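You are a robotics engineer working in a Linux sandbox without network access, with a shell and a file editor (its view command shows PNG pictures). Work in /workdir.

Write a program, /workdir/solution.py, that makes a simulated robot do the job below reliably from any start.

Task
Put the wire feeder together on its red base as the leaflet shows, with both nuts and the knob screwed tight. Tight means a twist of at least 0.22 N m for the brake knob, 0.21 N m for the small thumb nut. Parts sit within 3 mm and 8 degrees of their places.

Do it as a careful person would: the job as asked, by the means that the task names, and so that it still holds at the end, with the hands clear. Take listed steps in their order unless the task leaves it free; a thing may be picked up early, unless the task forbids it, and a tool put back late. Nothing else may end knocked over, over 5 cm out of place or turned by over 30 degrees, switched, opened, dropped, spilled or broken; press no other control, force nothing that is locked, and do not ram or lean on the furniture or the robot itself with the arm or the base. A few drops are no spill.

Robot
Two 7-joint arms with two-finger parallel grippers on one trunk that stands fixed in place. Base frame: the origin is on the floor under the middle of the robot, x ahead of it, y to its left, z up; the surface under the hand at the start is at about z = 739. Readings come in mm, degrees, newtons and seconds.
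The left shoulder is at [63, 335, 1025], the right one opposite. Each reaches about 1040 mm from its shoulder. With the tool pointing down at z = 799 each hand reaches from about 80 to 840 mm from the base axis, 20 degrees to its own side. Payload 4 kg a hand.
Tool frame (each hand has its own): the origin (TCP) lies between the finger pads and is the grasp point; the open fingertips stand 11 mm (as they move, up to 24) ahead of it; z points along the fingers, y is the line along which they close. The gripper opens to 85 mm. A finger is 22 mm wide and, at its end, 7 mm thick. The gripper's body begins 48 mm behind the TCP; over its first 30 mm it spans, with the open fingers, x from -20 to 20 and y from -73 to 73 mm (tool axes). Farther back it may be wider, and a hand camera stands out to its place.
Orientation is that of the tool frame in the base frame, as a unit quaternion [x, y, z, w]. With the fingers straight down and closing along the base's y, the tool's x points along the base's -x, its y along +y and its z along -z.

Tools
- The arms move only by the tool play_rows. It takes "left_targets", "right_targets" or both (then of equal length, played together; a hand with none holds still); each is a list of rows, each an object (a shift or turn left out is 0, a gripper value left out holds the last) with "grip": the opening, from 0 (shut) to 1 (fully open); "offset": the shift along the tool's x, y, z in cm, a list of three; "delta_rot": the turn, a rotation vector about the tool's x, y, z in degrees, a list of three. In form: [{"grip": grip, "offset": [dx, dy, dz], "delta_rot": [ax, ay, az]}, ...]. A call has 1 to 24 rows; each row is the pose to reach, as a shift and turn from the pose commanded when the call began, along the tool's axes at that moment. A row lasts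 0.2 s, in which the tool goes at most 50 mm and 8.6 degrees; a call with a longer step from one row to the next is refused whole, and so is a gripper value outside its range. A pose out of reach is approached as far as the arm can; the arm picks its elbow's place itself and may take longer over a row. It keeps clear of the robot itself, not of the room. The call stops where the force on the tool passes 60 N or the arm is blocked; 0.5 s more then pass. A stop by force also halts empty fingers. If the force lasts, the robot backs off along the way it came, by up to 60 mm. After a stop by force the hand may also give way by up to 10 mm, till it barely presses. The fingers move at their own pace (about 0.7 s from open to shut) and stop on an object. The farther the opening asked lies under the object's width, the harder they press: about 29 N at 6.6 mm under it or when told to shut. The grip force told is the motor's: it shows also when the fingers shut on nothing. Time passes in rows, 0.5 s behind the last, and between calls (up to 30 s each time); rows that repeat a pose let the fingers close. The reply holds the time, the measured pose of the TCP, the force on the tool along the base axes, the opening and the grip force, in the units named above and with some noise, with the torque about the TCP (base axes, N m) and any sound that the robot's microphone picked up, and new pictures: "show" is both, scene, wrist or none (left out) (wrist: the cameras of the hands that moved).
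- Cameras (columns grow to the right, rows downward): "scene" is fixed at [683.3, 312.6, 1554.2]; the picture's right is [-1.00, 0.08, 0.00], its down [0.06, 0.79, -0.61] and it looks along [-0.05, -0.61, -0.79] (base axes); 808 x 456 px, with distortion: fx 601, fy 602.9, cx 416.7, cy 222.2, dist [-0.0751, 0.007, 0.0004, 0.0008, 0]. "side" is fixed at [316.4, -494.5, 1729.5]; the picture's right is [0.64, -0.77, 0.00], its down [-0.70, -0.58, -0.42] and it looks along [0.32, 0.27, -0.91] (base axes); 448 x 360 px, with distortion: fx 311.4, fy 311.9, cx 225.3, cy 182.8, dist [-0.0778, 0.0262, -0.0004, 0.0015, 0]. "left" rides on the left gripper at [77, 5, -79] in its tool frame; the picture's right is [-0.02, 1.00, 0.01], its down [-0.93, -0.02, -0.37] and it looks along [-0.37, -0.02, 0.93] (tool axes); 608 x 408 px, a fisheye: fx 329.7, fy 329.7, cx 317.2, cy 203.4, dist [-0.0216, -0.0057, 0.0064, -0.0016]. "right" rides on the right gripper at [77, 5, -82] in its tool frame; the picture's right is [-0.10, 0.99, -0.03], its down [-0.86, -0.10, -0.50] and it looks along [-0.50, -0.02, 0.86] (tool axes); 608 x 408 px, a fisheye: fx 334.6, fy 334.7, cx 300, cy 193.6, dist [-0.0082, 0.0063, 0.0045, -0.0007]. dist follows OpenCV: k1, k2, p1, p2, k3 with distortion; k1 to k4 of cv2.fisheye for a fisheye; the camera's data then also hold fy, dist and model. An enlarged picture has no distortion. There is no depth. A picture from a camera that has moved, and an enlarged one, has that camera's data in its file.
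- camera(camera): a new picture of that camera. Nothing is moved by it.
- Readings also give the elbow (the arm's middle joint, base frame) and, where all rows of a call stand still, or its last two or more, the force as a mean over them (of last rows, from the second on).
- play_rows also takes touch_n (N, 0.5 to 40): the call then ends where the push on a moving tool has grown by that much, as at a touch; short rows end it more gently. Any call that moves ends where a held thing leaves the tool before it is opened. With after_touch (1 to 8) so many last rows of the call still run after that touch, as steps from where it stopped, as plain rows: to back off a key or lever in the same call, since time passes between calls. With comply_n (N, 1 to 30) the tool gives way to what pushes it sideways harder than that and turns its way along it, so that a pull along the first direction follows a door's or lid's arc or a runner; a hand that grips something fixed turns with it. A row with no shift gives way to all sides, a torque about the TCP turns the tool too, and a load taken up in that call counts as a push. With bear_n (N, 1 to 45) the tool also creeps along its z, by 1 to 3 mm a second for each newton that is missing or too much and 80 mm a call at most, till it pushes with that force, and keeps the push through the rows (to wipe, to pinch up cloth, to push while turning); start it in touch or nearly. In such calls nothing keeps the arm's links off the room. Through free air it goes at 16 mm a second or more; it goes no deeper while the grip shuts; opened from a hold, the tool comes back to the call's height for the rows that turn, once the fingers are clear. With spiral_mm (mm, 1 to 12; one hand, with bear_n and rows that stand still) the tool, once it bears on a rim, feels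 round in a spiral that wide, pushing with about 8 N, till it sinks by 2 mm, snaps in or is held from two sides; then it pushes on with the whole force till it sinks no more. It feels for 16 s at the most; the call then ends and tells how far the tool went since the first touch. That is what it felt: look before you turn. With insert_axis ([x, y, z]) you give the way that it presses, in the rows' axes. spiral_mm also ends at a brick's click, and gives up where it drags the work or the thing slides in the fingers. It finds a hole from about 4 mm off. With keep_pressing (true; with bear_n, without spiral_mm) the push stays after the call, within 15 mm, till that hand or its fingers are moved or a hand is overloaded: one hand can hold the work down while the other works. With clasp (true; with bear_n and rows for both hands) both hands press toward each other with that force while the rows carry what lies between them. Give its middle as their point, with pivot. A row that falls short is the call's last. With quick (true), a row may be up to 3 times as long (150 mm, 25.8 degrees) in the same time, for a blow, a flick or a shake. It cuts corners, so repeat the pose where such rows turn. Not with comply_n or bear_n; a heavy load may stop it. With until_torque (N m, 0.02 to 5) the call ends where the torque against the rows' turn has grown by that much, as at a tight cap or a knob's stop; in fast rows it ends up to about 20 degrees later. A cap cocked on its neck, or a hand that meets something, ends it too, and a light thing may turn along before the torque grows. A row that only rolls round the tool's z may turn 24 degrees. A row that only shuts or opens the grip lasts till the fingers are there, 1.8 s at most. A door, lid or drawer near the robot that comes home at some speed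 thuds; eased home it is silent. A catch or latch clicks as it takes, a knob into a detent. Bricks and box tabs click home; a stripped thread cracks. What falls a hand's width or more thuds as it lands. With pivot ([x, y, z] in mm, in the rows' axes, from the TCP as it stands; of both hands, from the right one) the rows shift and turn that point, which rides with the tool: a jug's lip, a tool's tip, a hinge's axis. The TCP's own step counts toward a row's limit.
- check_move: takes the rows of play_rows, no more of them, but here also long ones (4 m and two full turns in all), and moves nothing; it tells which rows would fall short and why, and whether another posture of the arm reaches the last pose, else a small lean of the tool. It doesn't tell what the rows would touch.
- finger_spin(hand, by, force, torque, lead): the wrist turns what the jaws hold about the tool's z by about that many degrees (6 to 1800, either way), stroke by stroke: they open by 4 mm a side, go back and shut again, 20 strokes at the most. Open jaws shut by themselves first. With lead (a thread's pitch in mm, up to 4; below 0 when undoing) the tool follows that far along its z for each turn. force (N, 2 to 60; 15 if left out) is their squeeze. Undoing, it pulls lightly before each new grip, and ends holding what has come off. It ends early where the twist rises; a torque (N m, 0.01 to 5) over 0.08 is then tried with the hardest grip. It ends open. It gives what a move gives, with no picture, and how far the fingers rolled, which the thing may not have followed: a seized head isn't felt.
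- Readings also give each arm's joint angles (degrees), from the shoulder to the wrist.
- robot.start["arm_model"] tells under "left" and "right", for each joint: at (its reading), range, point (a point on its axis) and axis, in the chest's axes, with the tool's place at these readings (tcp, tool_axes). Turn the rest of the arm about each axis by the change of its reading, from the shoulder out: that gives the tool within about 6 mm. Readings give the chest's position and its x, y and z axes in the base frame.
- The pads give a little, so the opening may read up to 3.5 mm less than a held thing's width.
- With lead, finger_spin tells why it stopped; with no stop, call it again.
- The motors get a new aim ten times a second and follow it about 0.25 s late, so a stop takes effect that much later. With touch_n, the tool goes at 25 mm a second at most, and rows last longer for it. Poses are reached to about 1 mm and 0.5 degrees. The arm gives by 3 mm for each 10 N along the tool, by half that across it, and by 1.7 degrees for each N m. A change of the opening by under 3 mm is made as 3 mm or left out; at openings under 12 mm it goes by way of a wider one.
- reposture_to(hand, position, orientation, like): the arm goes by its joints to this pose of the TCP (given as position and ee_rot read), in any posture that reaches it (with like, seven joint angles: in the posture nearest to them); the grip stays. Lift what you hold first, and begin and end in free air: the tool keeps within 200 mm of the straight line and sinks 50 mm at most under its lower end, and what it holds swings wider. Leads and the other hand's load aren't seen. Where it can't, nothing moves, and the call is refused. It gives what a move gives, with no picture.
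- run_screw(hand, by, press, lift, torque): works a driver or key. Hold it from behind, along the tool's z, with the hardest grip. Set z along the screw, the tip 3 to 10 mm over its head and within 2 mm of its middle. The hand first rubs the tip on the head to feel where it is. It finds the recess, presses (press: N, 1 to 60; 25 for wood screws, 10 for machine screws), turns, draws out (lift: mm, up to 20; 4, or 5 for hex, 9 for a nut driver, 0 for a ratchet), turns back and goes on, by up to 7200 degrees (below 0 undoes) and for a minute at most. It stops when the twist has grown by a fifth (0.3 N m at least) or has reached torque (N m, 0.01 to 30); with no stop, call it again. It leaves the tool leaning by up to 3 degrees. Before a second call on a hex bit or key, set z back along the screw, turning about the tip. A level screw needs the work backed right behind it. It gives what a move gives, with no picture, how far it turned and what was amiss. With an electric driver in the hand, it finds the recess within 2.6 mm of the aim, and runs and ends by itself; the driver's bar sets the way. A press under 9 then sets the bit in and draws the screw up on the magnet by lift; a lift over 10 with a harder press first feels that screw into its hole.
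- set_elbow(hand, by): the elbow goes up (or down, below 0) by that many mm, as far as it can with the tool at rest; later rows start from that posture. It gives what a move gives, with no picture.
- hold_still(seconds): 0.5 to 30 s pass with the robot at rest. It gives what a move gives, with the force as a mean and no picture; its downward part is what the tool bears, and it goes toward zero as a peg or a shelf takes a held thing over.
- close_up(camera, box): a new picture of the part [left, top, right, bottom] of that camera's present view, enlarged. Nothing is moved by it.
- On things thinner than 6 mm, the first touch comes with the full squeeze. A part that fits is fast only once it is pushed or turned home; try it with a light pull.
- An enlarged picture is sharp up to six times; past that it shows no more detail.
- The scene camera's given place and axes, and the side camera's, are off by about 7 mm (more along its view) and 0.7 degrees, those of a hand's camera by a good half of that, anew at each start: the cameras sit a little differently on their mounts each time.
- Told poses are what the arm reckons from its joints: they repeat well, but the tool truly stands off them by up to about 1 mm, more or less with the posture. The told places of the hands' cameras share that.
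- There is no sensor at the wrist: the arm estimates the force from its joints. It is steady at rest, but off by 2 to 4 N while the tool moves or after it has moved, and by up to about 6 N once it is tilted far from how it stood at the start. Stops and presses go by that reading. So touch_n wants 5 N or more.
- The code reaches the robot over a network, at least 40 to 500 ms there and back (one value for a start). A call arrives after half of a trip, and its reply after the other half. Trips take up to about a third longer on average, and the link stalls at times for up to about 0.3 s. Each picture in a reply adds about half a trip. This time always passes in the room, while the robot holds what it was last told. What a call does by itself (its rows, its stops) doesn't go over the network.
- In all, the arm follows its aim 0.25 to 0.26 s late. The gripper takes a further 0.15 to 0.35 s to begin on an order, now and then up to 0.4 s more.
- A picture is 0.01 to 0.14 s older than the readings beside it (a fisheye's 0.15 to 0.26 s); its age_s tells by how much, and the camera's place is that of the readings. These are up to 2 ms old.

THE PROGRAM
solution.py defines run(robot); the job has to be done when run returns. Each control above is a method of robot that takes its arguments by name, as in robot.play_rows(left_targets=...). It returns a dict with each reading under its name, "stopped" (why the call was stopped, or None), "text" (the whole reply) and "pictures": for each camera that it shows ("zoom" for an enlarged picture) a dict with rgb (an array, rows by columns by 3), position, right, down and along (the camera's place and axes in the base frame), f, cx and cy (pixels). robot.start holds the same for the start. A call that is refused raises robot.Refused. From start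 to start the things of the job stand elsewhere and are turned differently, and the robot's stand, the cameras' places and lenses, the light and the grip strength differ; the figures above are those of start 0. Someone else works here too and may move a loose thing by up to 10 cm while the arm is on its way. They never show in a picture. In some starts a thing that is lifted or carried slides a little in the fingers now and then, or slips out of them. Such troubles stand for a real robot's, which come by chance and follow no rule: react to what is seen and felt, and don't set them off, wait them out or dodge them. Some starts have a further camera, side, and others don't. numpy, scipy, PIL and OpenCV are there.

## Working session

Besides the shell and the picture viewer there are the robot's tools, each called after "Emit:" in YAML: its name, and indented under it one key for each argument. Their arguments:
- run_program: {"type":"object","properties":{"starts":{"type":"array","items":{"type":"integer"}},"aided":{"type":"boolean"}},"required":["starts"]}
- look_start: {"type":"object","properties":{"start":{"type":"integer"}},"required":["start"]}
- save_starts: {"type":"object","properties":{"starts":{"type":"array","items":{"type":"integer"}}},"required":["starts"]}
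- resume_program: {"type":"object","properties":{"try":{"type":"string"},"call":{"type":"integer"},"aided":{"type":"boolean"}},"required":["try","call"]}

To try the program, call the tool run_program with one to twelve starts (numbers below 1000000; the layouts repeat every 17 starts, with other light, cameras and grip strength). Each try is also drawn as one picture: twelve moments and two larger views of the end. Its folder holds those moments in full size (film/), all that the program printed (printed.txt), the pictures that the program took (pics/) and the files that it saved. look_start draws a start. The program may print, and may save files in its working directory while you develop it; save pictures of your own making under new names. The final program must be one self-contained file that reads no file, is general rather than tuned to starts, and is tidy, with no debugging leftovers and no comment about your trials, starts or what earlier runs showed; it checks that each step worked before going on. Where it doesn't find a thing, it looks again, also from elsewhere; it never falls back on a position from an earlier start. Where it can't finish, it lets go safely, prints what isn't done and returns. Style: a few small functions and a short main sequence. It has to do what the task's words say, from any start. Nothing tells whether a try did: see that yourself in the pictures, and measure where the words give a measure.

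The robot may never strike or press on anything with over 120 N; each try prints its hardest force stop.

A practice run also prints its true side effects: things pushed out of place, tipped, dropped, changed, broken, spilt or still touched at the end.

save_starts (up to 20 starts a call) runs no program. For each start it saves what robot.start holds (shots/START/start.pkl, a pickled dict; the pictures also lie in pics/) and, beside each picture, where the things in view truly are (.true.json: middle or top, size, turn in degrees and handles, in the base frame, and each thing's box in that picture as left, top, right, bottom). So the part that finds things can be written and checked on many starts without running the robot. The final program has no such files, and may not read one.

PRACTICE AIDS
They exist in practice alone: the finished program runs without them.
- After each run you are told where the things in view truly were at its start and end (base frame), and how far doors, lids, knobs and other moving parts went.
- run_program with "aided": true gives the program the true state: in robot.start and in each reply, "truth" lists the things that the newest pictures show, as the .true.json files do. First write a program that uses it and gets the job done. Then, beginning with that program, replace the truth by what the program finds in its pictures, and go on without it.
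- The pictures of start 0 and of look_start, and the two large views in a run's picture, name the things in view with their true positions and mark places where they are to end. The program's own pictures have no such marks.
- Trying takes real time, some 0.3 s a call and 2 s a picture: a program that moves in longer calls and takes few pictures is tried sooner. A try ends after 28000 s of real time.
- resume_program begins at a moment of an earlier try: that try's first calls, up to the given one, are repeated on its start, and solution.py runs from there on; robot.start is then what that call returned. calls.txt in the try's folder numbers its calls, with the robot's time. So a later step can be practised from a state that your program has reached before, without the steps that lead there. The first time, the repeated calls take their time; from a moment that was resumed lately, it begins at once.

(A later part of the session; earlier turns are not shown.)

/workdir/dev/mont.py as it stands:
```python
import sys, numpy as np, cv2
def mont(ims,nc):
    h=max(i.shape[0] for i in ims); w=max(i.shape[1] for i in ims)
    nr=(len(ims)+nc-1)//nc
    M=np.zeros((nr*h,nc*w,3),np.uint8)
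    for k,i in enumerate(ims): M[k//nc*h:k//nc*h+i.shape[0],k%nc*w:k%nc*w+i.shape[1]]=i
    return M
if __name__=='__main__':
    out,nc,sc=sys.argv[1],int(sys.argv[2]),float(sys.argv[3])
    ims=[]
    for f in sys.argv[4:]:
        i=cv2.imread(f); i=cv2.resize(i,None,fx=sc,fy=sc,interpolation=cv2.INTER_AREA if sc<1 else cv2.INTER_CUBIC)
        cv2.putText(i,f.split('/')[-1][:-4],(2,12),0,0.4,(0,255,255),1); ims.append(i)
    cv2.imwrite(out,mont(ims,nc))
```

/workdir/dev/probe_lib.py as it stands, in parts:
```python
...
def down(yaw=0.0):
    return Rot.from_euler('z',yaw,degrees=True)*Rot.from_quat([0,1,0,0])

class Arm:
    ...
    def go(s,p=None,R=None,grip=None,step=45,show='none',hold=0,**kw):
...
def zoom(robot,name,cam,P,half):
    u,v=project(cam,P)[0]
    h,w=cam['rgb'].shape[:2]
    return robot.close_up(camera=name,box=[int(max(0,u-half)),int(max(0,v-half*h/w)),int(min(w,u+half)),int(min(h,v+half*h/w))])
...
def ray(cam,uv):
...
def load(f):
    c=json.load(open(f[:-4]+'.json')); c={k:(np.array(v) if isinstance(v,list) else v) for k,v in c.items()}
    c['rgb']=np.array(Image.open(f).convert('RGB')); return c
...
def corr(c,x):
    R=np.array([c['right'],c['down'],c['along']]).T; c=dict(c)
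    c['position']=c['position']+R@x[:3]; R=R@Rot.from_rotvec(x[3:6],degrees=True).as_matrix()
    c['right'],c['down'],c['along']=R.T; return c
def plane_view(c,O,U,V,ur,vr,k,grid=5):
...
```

View /workdir/view/a.png

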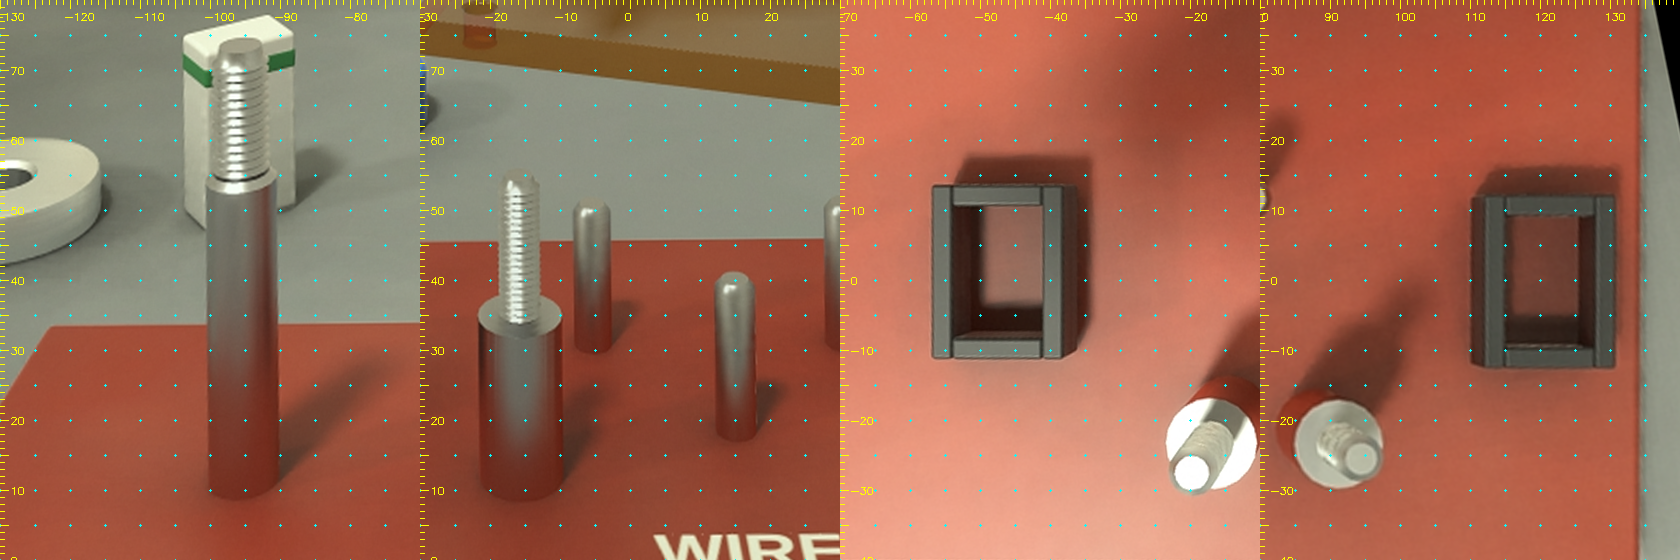

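```bash
cd /workdir; cat > dev/fitlib.py <<'EOF'
import numpy as np, cv2, json
from scipy.spatial.transform import Rotation as Rot
from scipy.optimize import least_squares
from PIL import Image
def pose(p=(0,0,0),rv=(0,0,0)):
    T=np.eye(4); T[:3,:3]=cv2.Rodrigues(np.radians(np.array(rv,float)))[0]; T[:3,3]=p; return T
def moved(T,P): return np.asarray(P,float)@T[:3,:3].T+T[:3,3]
inv=np.linalg.inv
class View:
    def __init__(s,f):
        c=json.load(open(f[:-4]+'.json')); s.rgb=np.array(Image.open(f).convert('RGB')); s.name=f
        s.told=np.eye(4); s.told[:3,:3]=Rot.from_matrix(np.array([c['right'],c['down'],c['along']]).T).as_matrix(); s.told[:3,3]=c['position']
        s.f=c['f']; s.c=np.array([c['cx'],c['cy']]); s.T=s.told
        s.img=cv2.GaussianBlur(s.rgb.astype(np.float32),(0,0),0.7)
    def px(s,P,T=None):
        q=moved(inv(s.T if T is None else T),P); return s.c+s.f*q[...,:2]/q[...,2:]
def lathe(*rings,at=(0,0),n=48):
    a=np.linspace(0,2*np.pi,n,endpoint=False)
    return np.concatenate([np.c_[at[0]+r*np.cos(a),at[1]+r*np.sin(a),np.full(n,z)] for r,z in rings])
def block(hx,hy,z0,z1,at=(0,0)):
    return np.array([(at[0]+i*hx,at[1]+j*hy,z) for i in(-1,1) for j in(-1,1) for z in(z0,z1)],float)
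def outline(view,W,step=4):
    uv=view.px(W); i=cv2.convexHull(uv.astype(np.float32),returnPoints=False)[:,0]; j=np.roll(i,-1)
    d=uv[j]-uv[i]; L=np.linalg.norm(d,axis=1); ends=np.cumsum(L)
    s=np.arange(0,ends[-1],max(step,ends[-1]/400)); k=np.searchsorted(ends,s,side='right'); t=1-(ends[k]-s)/L[k]
    return i[k],j[k],t[:,None],np.c_[d[k,1],-d[k,0]]/L[k,None]
def redness(c): return (c[...,0]-c[...,1])/(c[...,0]+c[...,1]+20)
def find(view,uv,n,w,sign=0):
    t=np.arange(-w-3,w+4); q=(uv[:,None]+n[:,None]*t[:,None]).astype(np.float32)
    c=cv2.remap(view.img,q[...,0],q[...,1],cv2.INTER_LINEAR,borderMode=cv2.BORDER_REPLICATE)
    g=np.linalg.norm(c[:,3:-1]-c[:,1:-3],axis=2); t=t[2:-2]
    sc=g.copy()
    if sign: r=redness(c); dr=sign*(r[:,:-4]-r[:,4:]); sc=dr*(dr>0.1)
    sc=sc[:,1:-1]*(g[:,1:-1]>=np.maximum(g[:,2:],g[:,:-2]))*(g[:,1:-1]>6)*np.exp(-.5*(t[1:-1]/w)**2)
    k=sc.argmax(1)+1; m=np.arange(len(k)); a,b,cc=g[m,k-1],g[m,k],g[m,k+1]
    off=t[k]+.5*(a-cc)/np.minimum(a-2*b+cc,-1e-6)
    ok=(sc.max(1)>0)&(uv>w).all(1)&(uv<607-w).all(1)
    return off,ok
EOF
cat > dev/ba1.py <<'EOF'
import sys,glob; sys.path.insert(0,'dev')
from fitlib import *
V=[View(f) for f in sorted(glob.glob('runs/006_start0/pics/*zoom.png'))]
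G=dict(hy=45,zb=4,zt=12,sx0=-48,sx1=122,sy=0,shx=9.3,shy=12.3,sz=22,px0=-3,pd=20,py0=11.3,py1=-11.3,pz=33,pr=2.1,hx0=-15,hx1=89,hy0=-22,hz=35,hr=6,kx=-95.5,ky=0,kr=3)
names=list(G)
def solids(g):
    g=dict(zip(names,g)); globals().update(g)
    S=[('plate',block(137.5,hy,zb,zt),1,0)]
    S+=[('sock',block(shx,shy,zt,sz,(x,sy)),-1,0) for x in(sx0,sx1)]
    S+=[('pin',lathe((pr,pz),(3,pz-1.5),at=(px0+pd*i,(py0,py1)[i%2])),-1,1) for i in range(5)]
    S+=[('sh',lathe((hr,hz),at=(x,hy0)),-1,0) for x in(hx0,hx1)]
    S+=[('sp',lathe((kr,72),(3.8,70.5),at=(kx,ky)),-1,1)]
    return S
x=np.r_[-1.95,0.97,-4.19,0.08,0.85,-0.91,589.1,-280.8,739.3,-101.5,1.008,list(G.values())]
def unpack(x): 
    B=pose(x[6:9],(0,0,x[9])); B[:3,:3]*=x[10]; return pose(x[:3],x[3:6]),B,solids(x[11:])
for w in (14,8,4,3):
    F,B,S=unpack(x); M=[]
    for v in V:
        v.T=v.told@F
        for k,(nm,P,sg,far) in enumerate(S):
            W=moved(B,P); i,j,t,n=outline(v,W,3 if nm!='plate' else 6); Q=W[i]*(1-t)+W[j]*t; uv=v.px(Q); off,ok=find(v,uv,n,w,sg)
            if far: up=v.px(Q+[0,0,1])-uv; ok&=(up*n).sum(1)>0
            if ok.sum(): M.append((v,k,i[ok],j[ok],t[ok],n[ok],(uv+n*off[:,None])[ok]))
    def res(x,split=False):
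        F,B,S=unpack(x)
        r=[((v.px(moved(B,S[k][1][i]*(1-t)+S[k][1][j]*t),v.told@F)-q)*n).sum(1) for v,k,i,j,t,n,q in M]
        return r if split else np.concatenate(r)
    s=least_squares(res,x,loss='cauchy',f_scale=w/5,x_scale='jac'); x=s.x
    print(w,len(s.fun),np.median(abs(s.fun)).round(2),x[:11].round(3))
print(dict(zip(names,x[11:].round(2).tolist())))
F,B,S=unpack(x)
for v in V:
    m=[a for a in M if a[0] is v]
    def r2(d): return np.concatenate([((v.px(moved(B,S[k][1][i]*(1-t)+S[k][1][j]*t)+[d[0],d[1],0],v.told@F)-q)*n).sum(1) for _,k,i,j,t,n,q in m])
    s=least_squares(r2,[0,0],loss='cauchy',f_scale=.6); print(v.name[-12:-9],s.x.round(2),np.median(abs(s.fun)).round(2),end=' | ')
np.save('dev/cal0.npy',x)
EOF
time python3 dev/ba1.py
```

```text
14 8480 0.71 [-1.59600e+00 -2.03700e+00 -2.48600e+00 -3.64000e-01  5.91000e-01
 -2.24000e-01  5.89719e+02 -2.80577e+02  7.38077e+02 -1.02280e+02
  1.00400e+00]
8 8542 0.58 [-1.57500e+00 -1.90600e+00 -2.65800e+00 -3.55000e-01  5.84000e-01
 -2.19000e-01  5.89697e+02 -2.80569e+02  7.39128e+02 -1.02287e+02
  1.00400e+00]Traceback (most recent call last):
  File "/workdir/dev/ba1.py", line 22, in <module>
    W=moved(B,P); i,j,t,n=outline(v,W,3 if nm!='plate' else 6); Q=W[i]*(1-t)+W[j]*t; uv=v.px(Q); off,ok=find(v,uv,n,w,sg)
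                          ~~~~~~~^^^^^^^^^^^^^^^^^^^^^^^^^^^^^
  File "/workdir/dev/fitlib.py", line 25, in outline
    s=np.arange(0,ends[-1],max(step,ends[-1]/400)); k=np.searchsorted(ends,s,side='right'); t=1-(ends[k]-s)/L[k]
                                                                                                 ~~~~^^^
IndexError: index 4 is out of bounds for axis 0 with size 4

real	0m4.366s
user	0m6.489s
sys	0m0.089s
```

```bash
cd /workdir; sed -i 's/s=np.arange(0,ends\[-1\],max/s=np.arange(0,ends[-1]-.5,max/' dev/fitlib.py
sed -i 's/return r if split else np.concatenate(r)/return np.concatenate(r+[[x[11+names.index("hz")]-35]*200])/; s/lathe((kr,72),(3.8,70.5)/lathe((kr,kz),(3.8,kz-1.5)/; s/ky=0,kr=3)/ky=0,kr=3,kz=72)/' dev/ba1.py
cat >> dev/ba1.py <<'EOF'
from mont import mont
ims=[]
for v in [V[k] for k in (0,3,4,8,9,19)]:
    im=v.rgb[...,::-1].copy(); v.T=v.told@F
    for nm,P,sg,far in S:
        W=moved(B,P); i,j,t,n=outline(v,W,5)
        for p in v.px(W[i]*(1-t)+W[j]*t):
            if 0<=p.min() and p.max()<607: im[int(p[1]+.5),int(p[0]+.5)]=(255,255,0)
    ims.append(im[50:550,50:550])
cv2.imwrite('view/a.png',mont(ims,3))
EOF
time python3 -c "import numpy as np; np.set_printoptions(suppress=True,linewidth=200); exec(open('dev/ba1.py').read())"
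```

```text
14 8671 0.69 [  -1.595   -2.037   -2.486   -0.364    0.591   -0.224  589.719 -280.577  737.028 -102.28     1.004]
8 8729 0.57 [  -1.575   -1.91    -2.655   -0.356    0.584   -0.219  589.697 -280.569  737.076 -102.287    1.004]
4 8610 0.49 [  -1.542   -1.503   -2.817   -0.296    0.58    -0.22   589.687 -280.577  737.302 -102.285    1.004]
3 8627 0.41 [  -1.552   -1.537   -2.848   -0.307    0.58    -0.216  589.676 -280.567  737.289 -102.291    1.004]
{'hy': 44.75, 'zb': 4.87, 'zt': 11.83, 'sx0': -46.86, 'sx1': 121.53, 'sy': 0.01, 'shx': 9.31, 'shy': 12.37, 'sz': 21.86, 'px0': -2.76, 'pd': 20.05, 'py0': 11.57, 'py1': -11.5, 'pz': 34.37, 'pr': 2.03, 'hx0': -14.77, 'hx1': 89.49, 'hy0': -22.0, 'hz': 35.0, 'hr': 6.03, 'kx': -94.96, 'ky': 0.02, 'kr': 3.22, 'kz': 74.02}
005 [0.11 0.13] 0.19 | 008 [ 0.25 -0.17] 0.38 | 012 [0.01 0.06] 0.24 | 015 [-0.11  0.03] 0.31 | 019 [ 0.18 -0.14] 0.63 | 022 [ 0.02 -0.24] 0.28 | 026 [-0.15  0.08] 0.29 | 029 [0.02 0.  ] 0.61 | 033 [0.03 0.09] 0.21 | 037 [ 0.09 -0.07] 0.56 | 040 [ 0.22 -0.1 ] 0.65 | 044 [-0.05 -0.19] 0.21 | 048 [-0.1  -0.03] 0.17 | 051 [-0.05  0.23] 0.34 | 055 [0.1  0.22] 0.16 | 058 [-0.06 -0.06] 0.31 | 062 [-0.    0.07] 0.26 | 065 [-0.17  0.02] 0.28 | 069 [0.01 0.04] 0.12 | 072 [ 0.02 -0.12] 0.4 | 076 [ 0.24 -0.18] 0.72 | 079 [-0.01 -0.03] 0.22 | 083 [-0.07 -0.01] 0.29 | 086 [ 0.19 -0.05] 0.43 | 
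real	0m8.732s
user	0m13.067s
sys	0m0.139s
```

View /workdir/view/a.png

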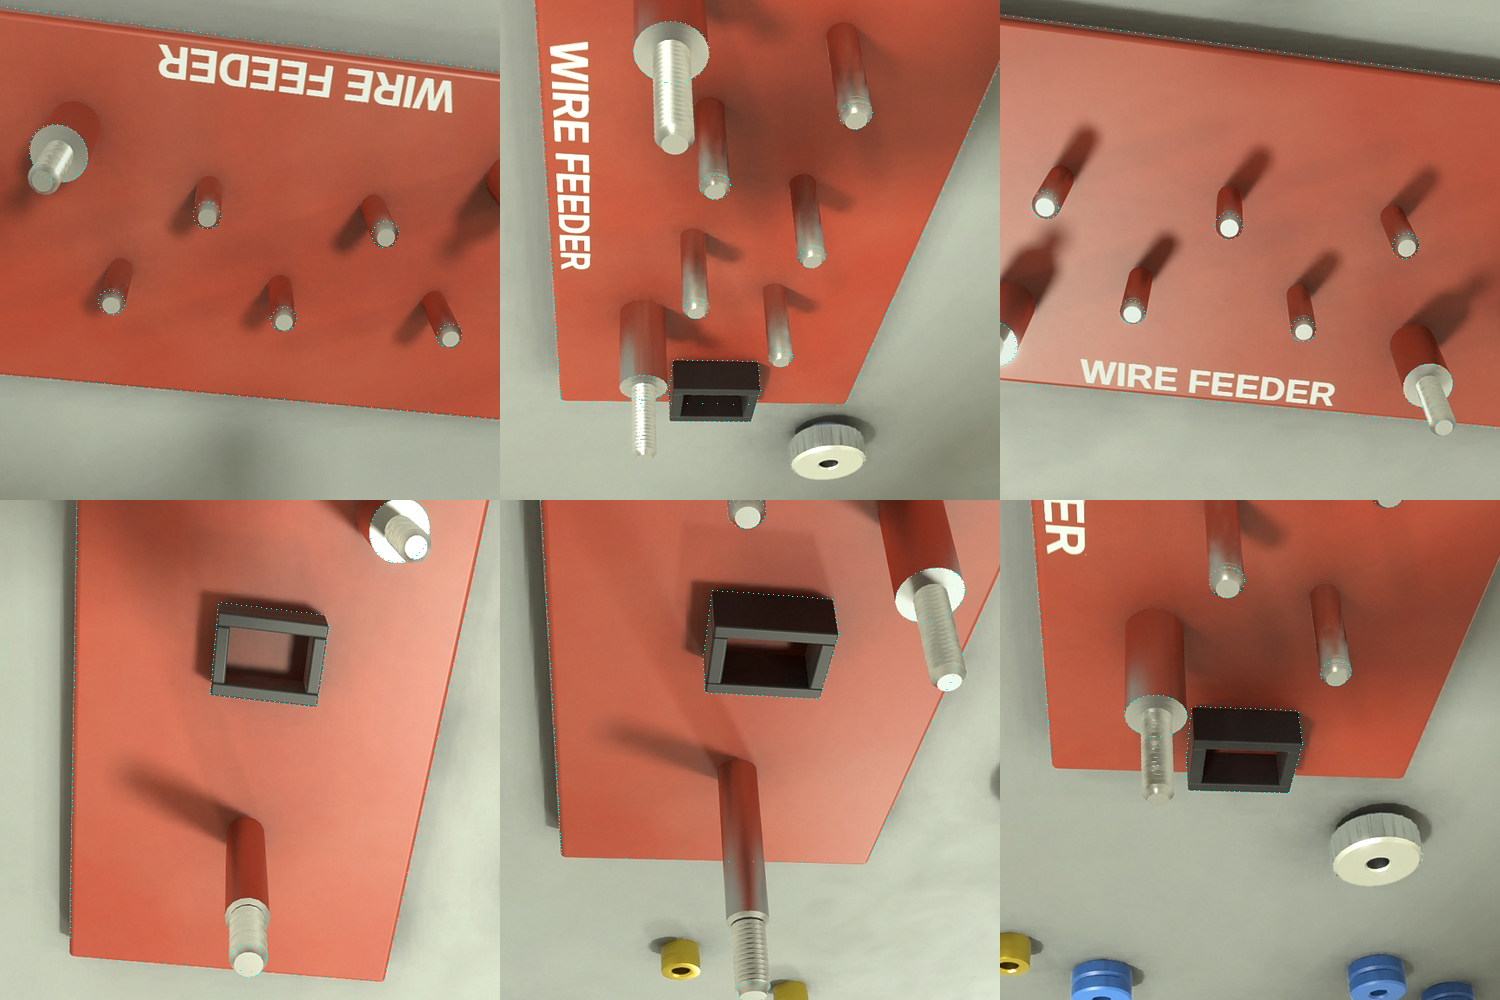

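```bash
cd /workdir
cat dev/probe_lib.py > solution.py; cat >> solution.py <<'EOF'
def camnow(robot,h,o):
    cam=dict(robot.start['pictures'][h]); R0=Rot.from_quat(robot.start[h+'_ee_rot']); Rn=Rot.from_quat(o[h+'_ee_rot']); D=Rn*R0.inv()
    cam['position']=D.apply(cam['position']-robot.start[h+'_position'])+o[h+'_position']
    for k in('right','down','along'): cam[k]=D.apply(cam[k])
    return cam
def run(robot):
    a=Arm(robot,'right'); b=Arm(robot,'left')
    b.go([420,330,1150],down(0))
    for P in ([598,-460,748],[515,-161,745],[472,-200,760],[347,-423,744],[640,-75,744],[498,-540,745],[720,-185,756],[725,-140,744],[729,-347,745]):
        P=np.array(P,float)
        for tilt,yaw in ((0,-40),(-50,-10)):
            R=down(yaw+np.degrees(np.arctan2(P[1]+330,P[0]-60)))*Rot.from_euler('y',tilt if P[0]>450 else tilt/5,degrees=True)
            p=P-R.apply([25,0,130 if tilt else 90])
            a.go([a.p[0],a.p[1],900]); a.go([p[0],p[1],900],R)
            o=a.go(p,R,hold=3)
            z=zoom(robot,'right',camnow(robot,'right',o),P,120 if P[1]==-347 else 50)
            if o['stopped']: print(o['stopped'])
    a.go([450,-200,1000],down(-30)); a.go([450,-100,950],down(-90))
    b.go([450,300,1100],down(90)); 
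    R=down(90)*Rot.from_euler('y',90,degrees=True)
    ob=b.go([450,200,1000],R,hold=2)
    for yaw,g in((-90,1),(-90,.3),(-90,0),(-180,0)):
        o=a.go([450,-100,950],down(yaw),grip=g,hold=7); print(o['right_width'],o['right_position'])
        robot.close_up(camera='left',box=[170,0,450,280])
EOF
```

```text
(no output)
```

Emit:
run_program:
  starts: [0]
  aided: true

```text
start 0: the program ran to its end; ended at 137 s after 85 calls; force stops 0; side effects: pressed on wallx- with the arm or base; picture: runs/007_start0/film.png
truly, at the start (base frame, mm): feeder base middle [590.0, -281.0, 776.0], turned -102.0 degrees; cork brake ring middle [347.0, -423.0, 744.0], turned 24.0 degrees; feed spool middle [472.0, -200.0, 754.0], turned 144.0 degrees; wide pressure ring middle [725.0, -140.0, 744.0], turned -93.0 degrees; brass bush middle [898.0, -39.0, 744.0], turned 69.0 degrees; grooved roller middle [709.0, -262.0, 745.0], turned -45.0 degrees; brass bush middle [601.0, -31.0, 744.0], turned 10.0 degrees; grooved roller middle [727.0, -512.0, 745.0], turned 156.0 degrees; brass bush middle [640.0, -75.0, 744.0], turned 81.0 degrees; grooved roller middle [633.0, -592.0, 745.0], turned 120.0 degrees; brass bush middle [473.0, -509.0, 744.0], turned -50.0 degrees; grooved roller middle [602.0, -559.0, 745.0], turned -139.0 degrees; brass bush middle [838.0, -50.0, 744.0], turned -97.0 degrees; grooved roller middle [498.0, -540.0, 745.0], turned 80.0 degrees; wire guide middle [725.0, -18.0, 756.0], turned 47.0 degrees; wire guide middle [720.0, -185.0, 756.0], turned -156.0 degrees
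truly, at the end (base frame, mm): feeder base middle [590.0, -281.0, 776.0], turned -102.0 degrees; cork brake ring middle [347.0, -423.0, 744.0], turned 24.0 degrees; feed spool middle [472.0, -200.0, 754.0], turned 144.0 degrees; wide pressure ring middle [725.0, -140.0, 744.0], turned -93.0 degrees; brass bush middle [898.0, -39.0, 744.0], turned 69.0 degrees; grooved roller middle [709.0, -262.0, 745.0], turned -45.0 degrees; brass bush middle [601.0, -31.0, 744.0], turned 10.0 degrees; grooved roller middle [727.0, -512.0, 745.0], turned 156.0 degrees; brass bush middle [640.0, -75.0, 744.0], turned 81.0 degrees; grooved roller middle [633.0, -592.0, 745.0], turned 120.0 degrees; brass bush middle [473.0, -509.0, 744.0], turned -50.0 degrees; grooved roller middle [602.0, -559.0, 745.0], turned -139.0 degrees; brass bush middle [838.0, -50.0, 744.0], turned -97.0 degrees; grooved roller middle [498.0, -540.0, 745.0], turned 80.0 degrees; wire guide middle [725.0, -18.0, 756.0], turned 47.0 degrees; wire guide middle [720.0, -185.0, 756.0], turned -156.0 degrees
stopped in row 3 (right hand): the arm was blocked (upper arm on something outside); the commanded pose is now the measured one
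stopped in row 2 (right hand): the arm was blocked; the commanded pose is now the measured one
stopped in row 3 (right hand): the arm was blocked (upper arm on something outside); the commanded pose is now the measured one
85.2 [450.4, -124.7, 999.9]
26.0 [450.4, -124.8, 999.6]
0.0 [450.4, -124.8, 999.6]
0.0 [450.5, -125.2, 999.9]
```

```bash
cd /workdir; P=runs/007_start0/pics; python3 dev/mont.py view/a.png 6 0.42 $(ls $P/*zoom.png)
```

```text
(no output)
```

View /workdir/view/a.png

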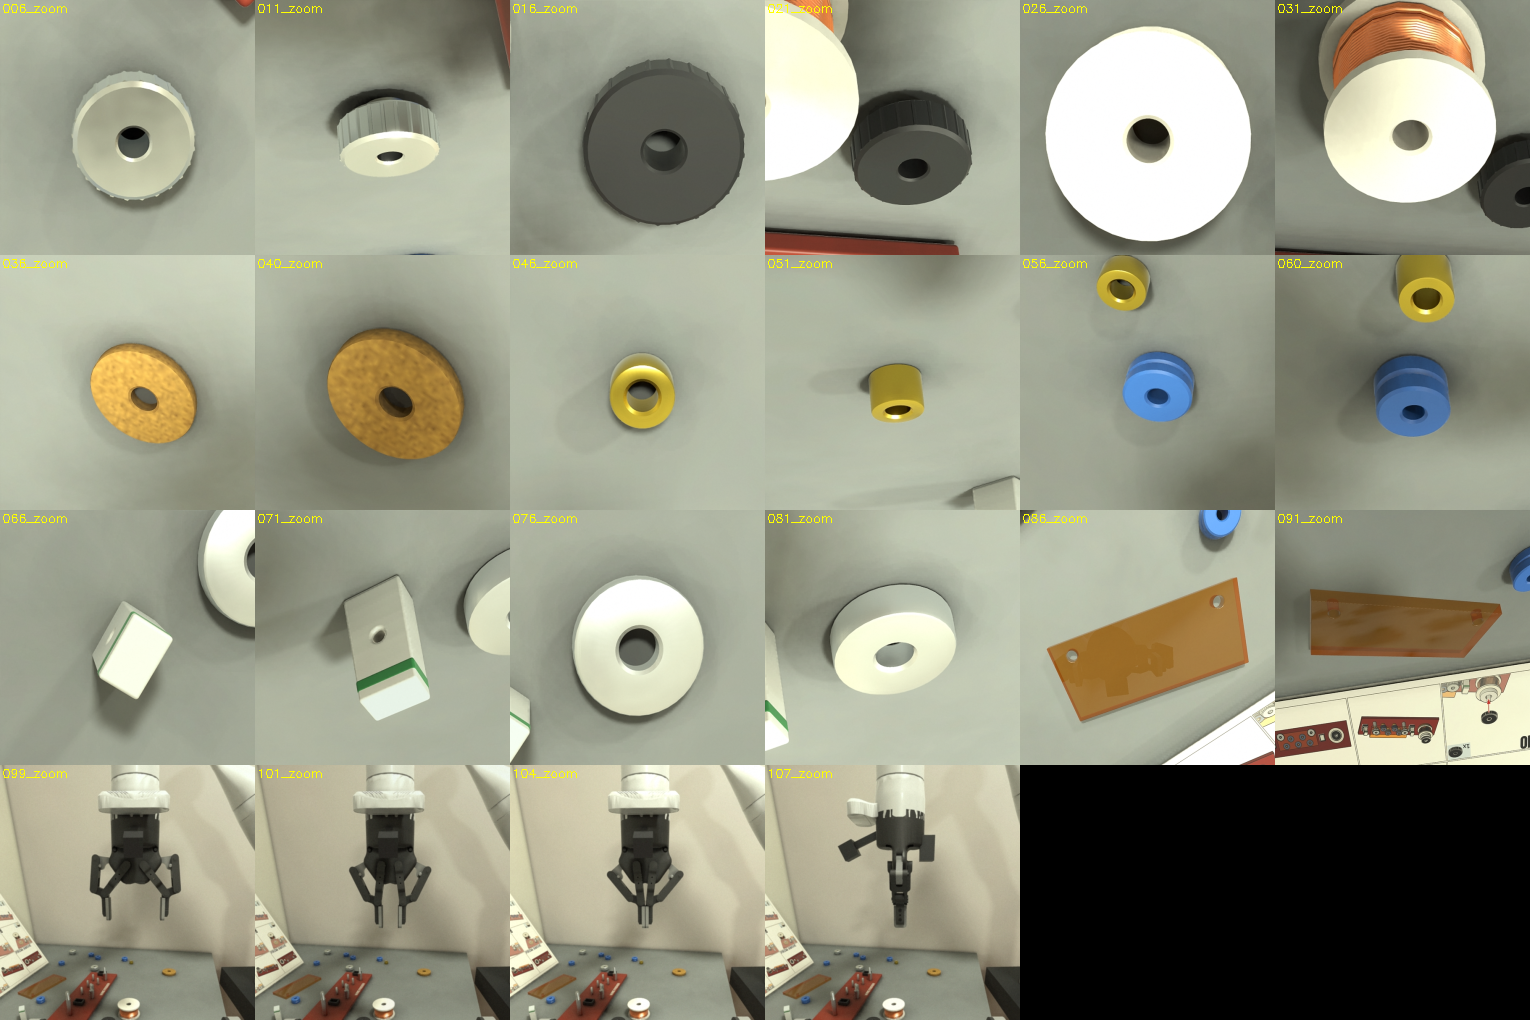

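View /workdir/runs/007_start0/film.png

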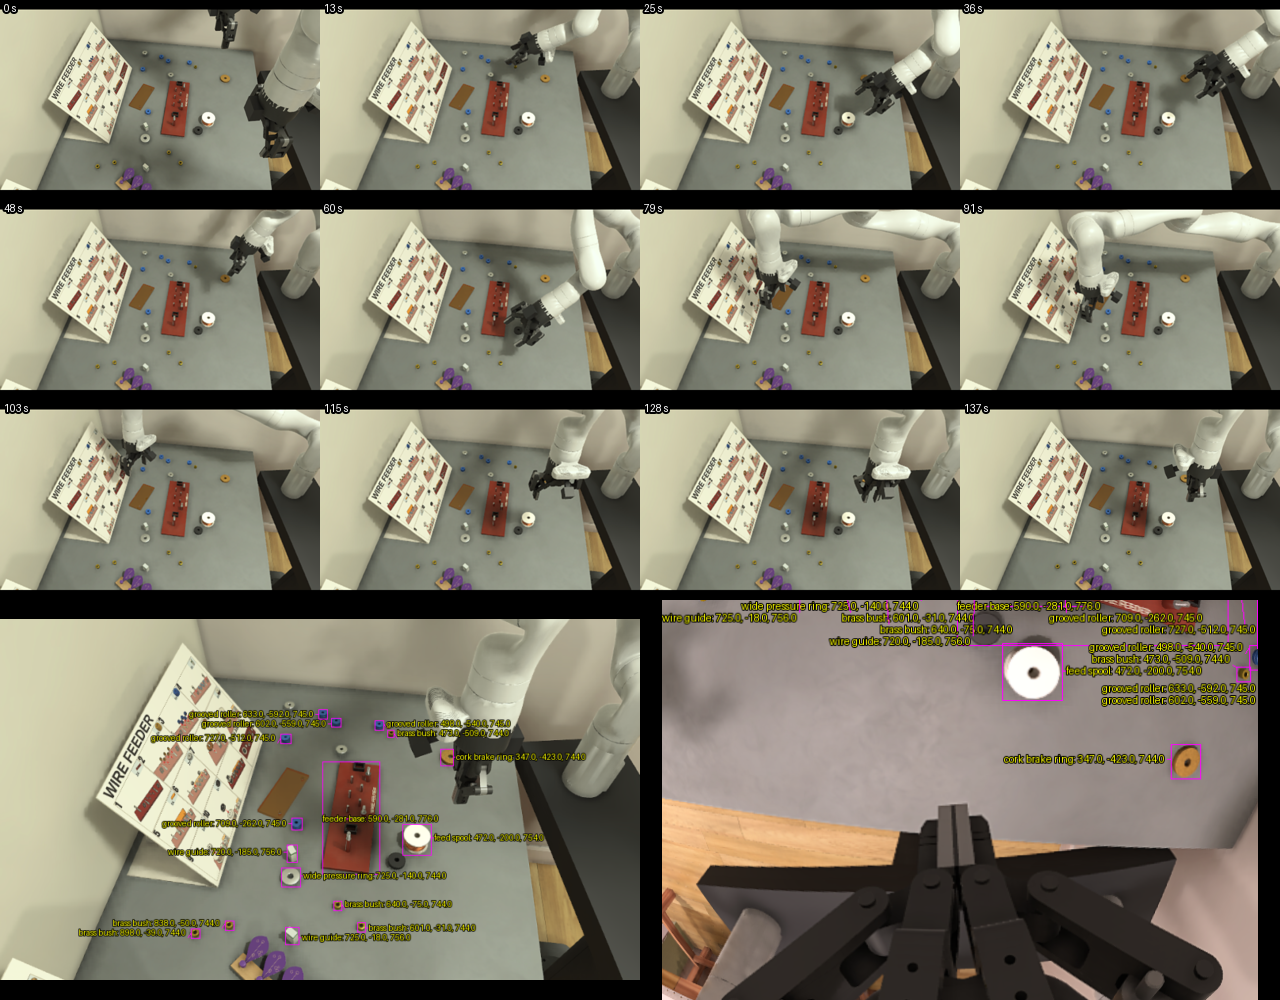

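```bash
cd /workdir; python3 - <<'EOF'
import sys,glob; sys.path.insert(0,'dev')
from probe_lib import *; from mont import mont
P='runs/007_start0/pics/'
ims=[plane_view(load(P+k+'_zoom.png'),[450.4,-124.8,999.7],[1,0,0],[0,0,1],(-110,110) if k=='107' else (-80,80),(-35,220),2.3,10) for k in('099','101','104','107')]
cv2.imwrite('view/a.png',np.hstack(ims))
x=np.load('dev/cal0.npy'); ims=[]
def tri(obs):
    A=np.zeros((3,3));b=np.zeros(3)
    for c,uv in obs:
        d=ray(c,uv)[0]; M=np.eye(3)-np.outer(d,d); A+=M; b+=M@c['position']
    return np.linalg.solve(A,b)
pts=[('nut','006',(133,142),'011',(389,154)),('knob','016',(664,150),'021',(913,167)),('spool','026',(1148,139),'031',(1411,134)),('cork','036',(144,398),'040',(396,401)),('bush','046',(642,396),'051',(897,408)),('roller','056',(1157,395),'060',(1413,411)),('guide','066',(135,655),'071',(394,699)),('ring','076',(639,650),'081',(895,654)),('h0','086',(1217,602),'091',(1479,616)),('h1','086',(1071,656),'091',(1332,610))]
D={}
for n,a,ua,b,ub in pts:
    ca,cb=[corr(load(P+k+'_zoom.png'),x) for k in(a,b)]
    p=tri([(c,(np.array(u)%255+.5)/.42-.5) for c,u in((ca,ua),(cb,ub))]); print(n,p.round(1),round(p[2]-739.3,1)); D[n]=(a,b,p)
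pickle.dump(D,open('dev/parts0.pkl','wb'))
EOF
```

```text
nut [ 598.3 -459.5  752.5] 13.2
knob [ 517.1 -156.8  753.3] 14.0
spool [ 471.5 -199.6  769.3] 30.0
cork [ 348.3 -424.   744.4] 5.1
bush [639.9 -74.5 748.9] 9.6
roller [ 498.7 -539.8  750.7] 11.4
guide [ 719.9 -184.1  774.1] 34.8
ring [ 725.7 -139.6  747.4] 8.1
h0 [ 744.9 -291.4  743. ] 3.7
h1 [ 692.8 -384.1  745. ] 5.7
```

View /workdir/view/a.png

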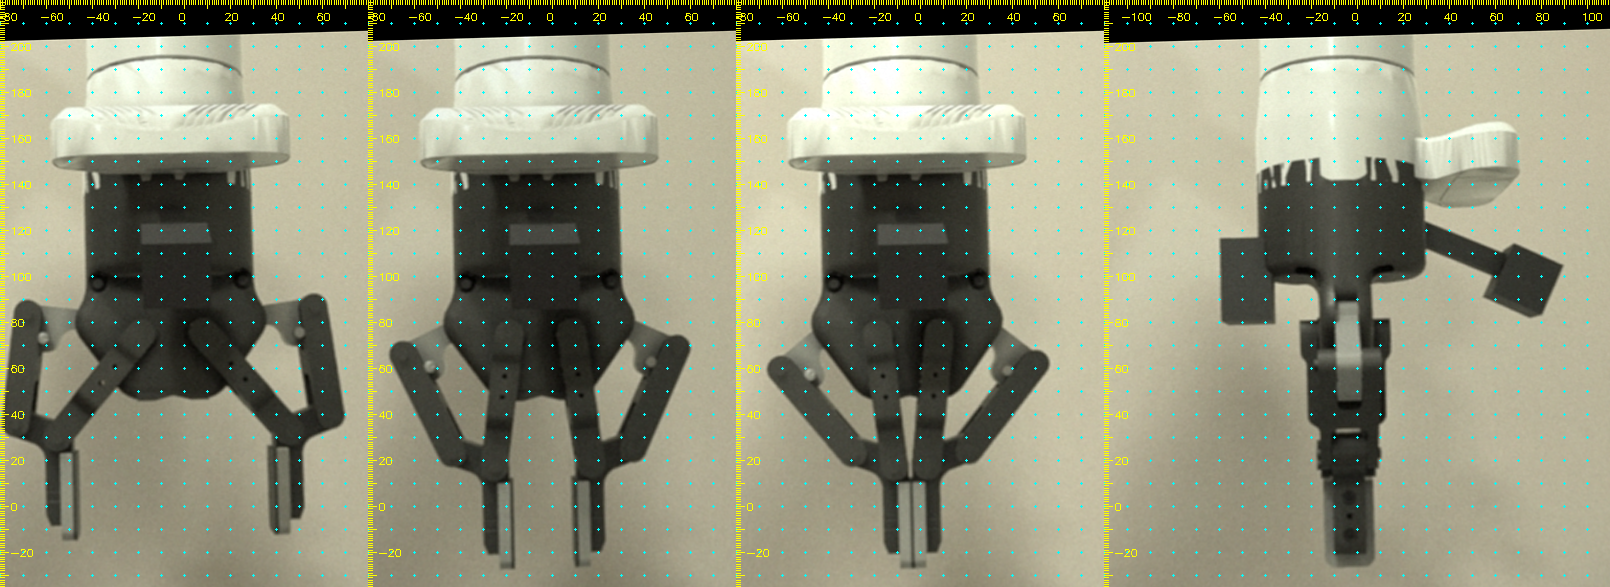

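```bash
cd /workdir
cat > dev/dims.py <<'EOF'
import sys,glob,pickle; sys.path.insert(0,'dev')
from fitlib import *; from mont import mont
np.set_printoptions(suppress=True,linewidth=200)
x=np.load('dev/cal0.npy'); F=pose(x[:3],x[3:6]); D=pickle.load(open('dev/parts0.pkl','rb'))
init=dict(nut=(14,4,13,3.6),knob=(18,4,14,5),spool=(26,0,30,5.5),cork=(22,0,9,5.5),bush=(7,0,10,3.5),roller=(11,0,12,3.5),ring=(18,0,9,5.5),guide=(6,0,34,9),cover=(62,0,7,30))
D['cover']=('086','091',np.array([738,-348.5,746]));D['cork']=('036','040',np.array([346.6,-423,748]))
ims=[]
for n,g in init.items():
    a,b,p=D[n]; V=[View(f'runs/007_start0/pics/{k}_zoom.png') for k in(a,b)]
    for v in V: v.T=v.told@F
    def S(x):
        r,z0,z1,rh=x[2:6]; T=pose([x[0],x[1],739.3],[0,0,x[6]]); T[:3,:3]*=1.007
        if n=='guide': s=[np.r_[block(r-.3,rh-.3,0.3,z1-.3)]]
        elif n=='cover': s=[block(r,rh,0,z1)]+[lathe((x[8],z1),at=(k*52,x[7])) for k in(-1,1)]
        else:
            z0=z0 if n in('nut','knob') else 0
            s=[lathe((r,z0+.5 if n!='spool' else 27),(r,z1-.6),(r-.6,z1)),lathe((rh,z1-.8))]
        return [moved(T,k) for k in s]
    x=np.r_[p[:2],g,dict(guide=-156,cover=-119.3).get(n,0),-22,3.6]; x0=x.copy()
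    for w in(16,12,8,4,3):
        M=[]
        for v in V:
            for k,W in enumerate(S(x)):
                i,j,t,nn=outline(v,W); uv=v.px(W[i]*(1-t)+W[j]*t); off,ok=find(v,uv,nn,w); M.append((v,k,i[ok],j[ok],t[ok],nn[ok],(uv+nn*off[:,None])[ok]))
        def res(x):
            s=S(x); return np.concatenate([((v.px(s[k][i]*(1-t)+s[k][j]*t)-q)*nn).sum(1) for v,k,i,j,t,nn,q in M]+[(x-x0)*.05])
        s=least_squares(res,x,loss='cauchy',f_scale=w/4); x=s.x
    print(n,x.round(2),np.median(abs(s.fun)).round(2))
    if n in('nut','knob','cover','cork'):
      for v in V:
        im=v.rgb[...,::-1].copy()
        for W in S(x):
            i,j,t,nn=outline(v,W,8)
            for p in v.px(W[i]*(1-t)+W[j]*t): cv2.circle(im,(int(p[0]+.5),int(p[1]+.5)),1,(255,0,255),-1)
        ims.append(cv2.resize(im,None,fx=.55,fy=.55,interpolation=cv2.INTER_AREA))
cv2.imwrite('view/a.png',mont(ims,4))
EOF
python3 dev/dims.py
```

```text
nut [ 598.41 -459.42   12.92    4.1    14.      3.35    1.17  -22.      3.6 ] 0.49
knob [ 517.19 -156.93   16.79    4.46   14.64    4.34    0.41  -22.      3.6 ] 0.58
spool [ 471.85 -199.76   25.82    0.     31.58    5.51    0.67  -22.      3.6 ] 0.52
cork [ 347.5  -422.64   21.81   -0.      9.46    5.55   -0.74  -22.      3.6 ] 0.77
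bush [639.82 -74.32   6.9    0.    10.69   3.35   4.35 -22.     3.6 ] 0.4
roller [ 498.88 -539.93   10.96   -0.     12.2     3.37    0.89  -22.      3.6 ] 0.7
ring [ 725.46 -139.7    17.83   -0.      9.33    5.54   -0.83  -22.      3.6 ] 0.4
guide [ 720.65 -184.14    6.01   -0.     34.73    9.   -155.96  -22.      3.6 ] 0.41
cover [ 734.19 -346.76   65.59   -0.      8.33   27.66 -119.35  -18.06    3.79] 0.27
```

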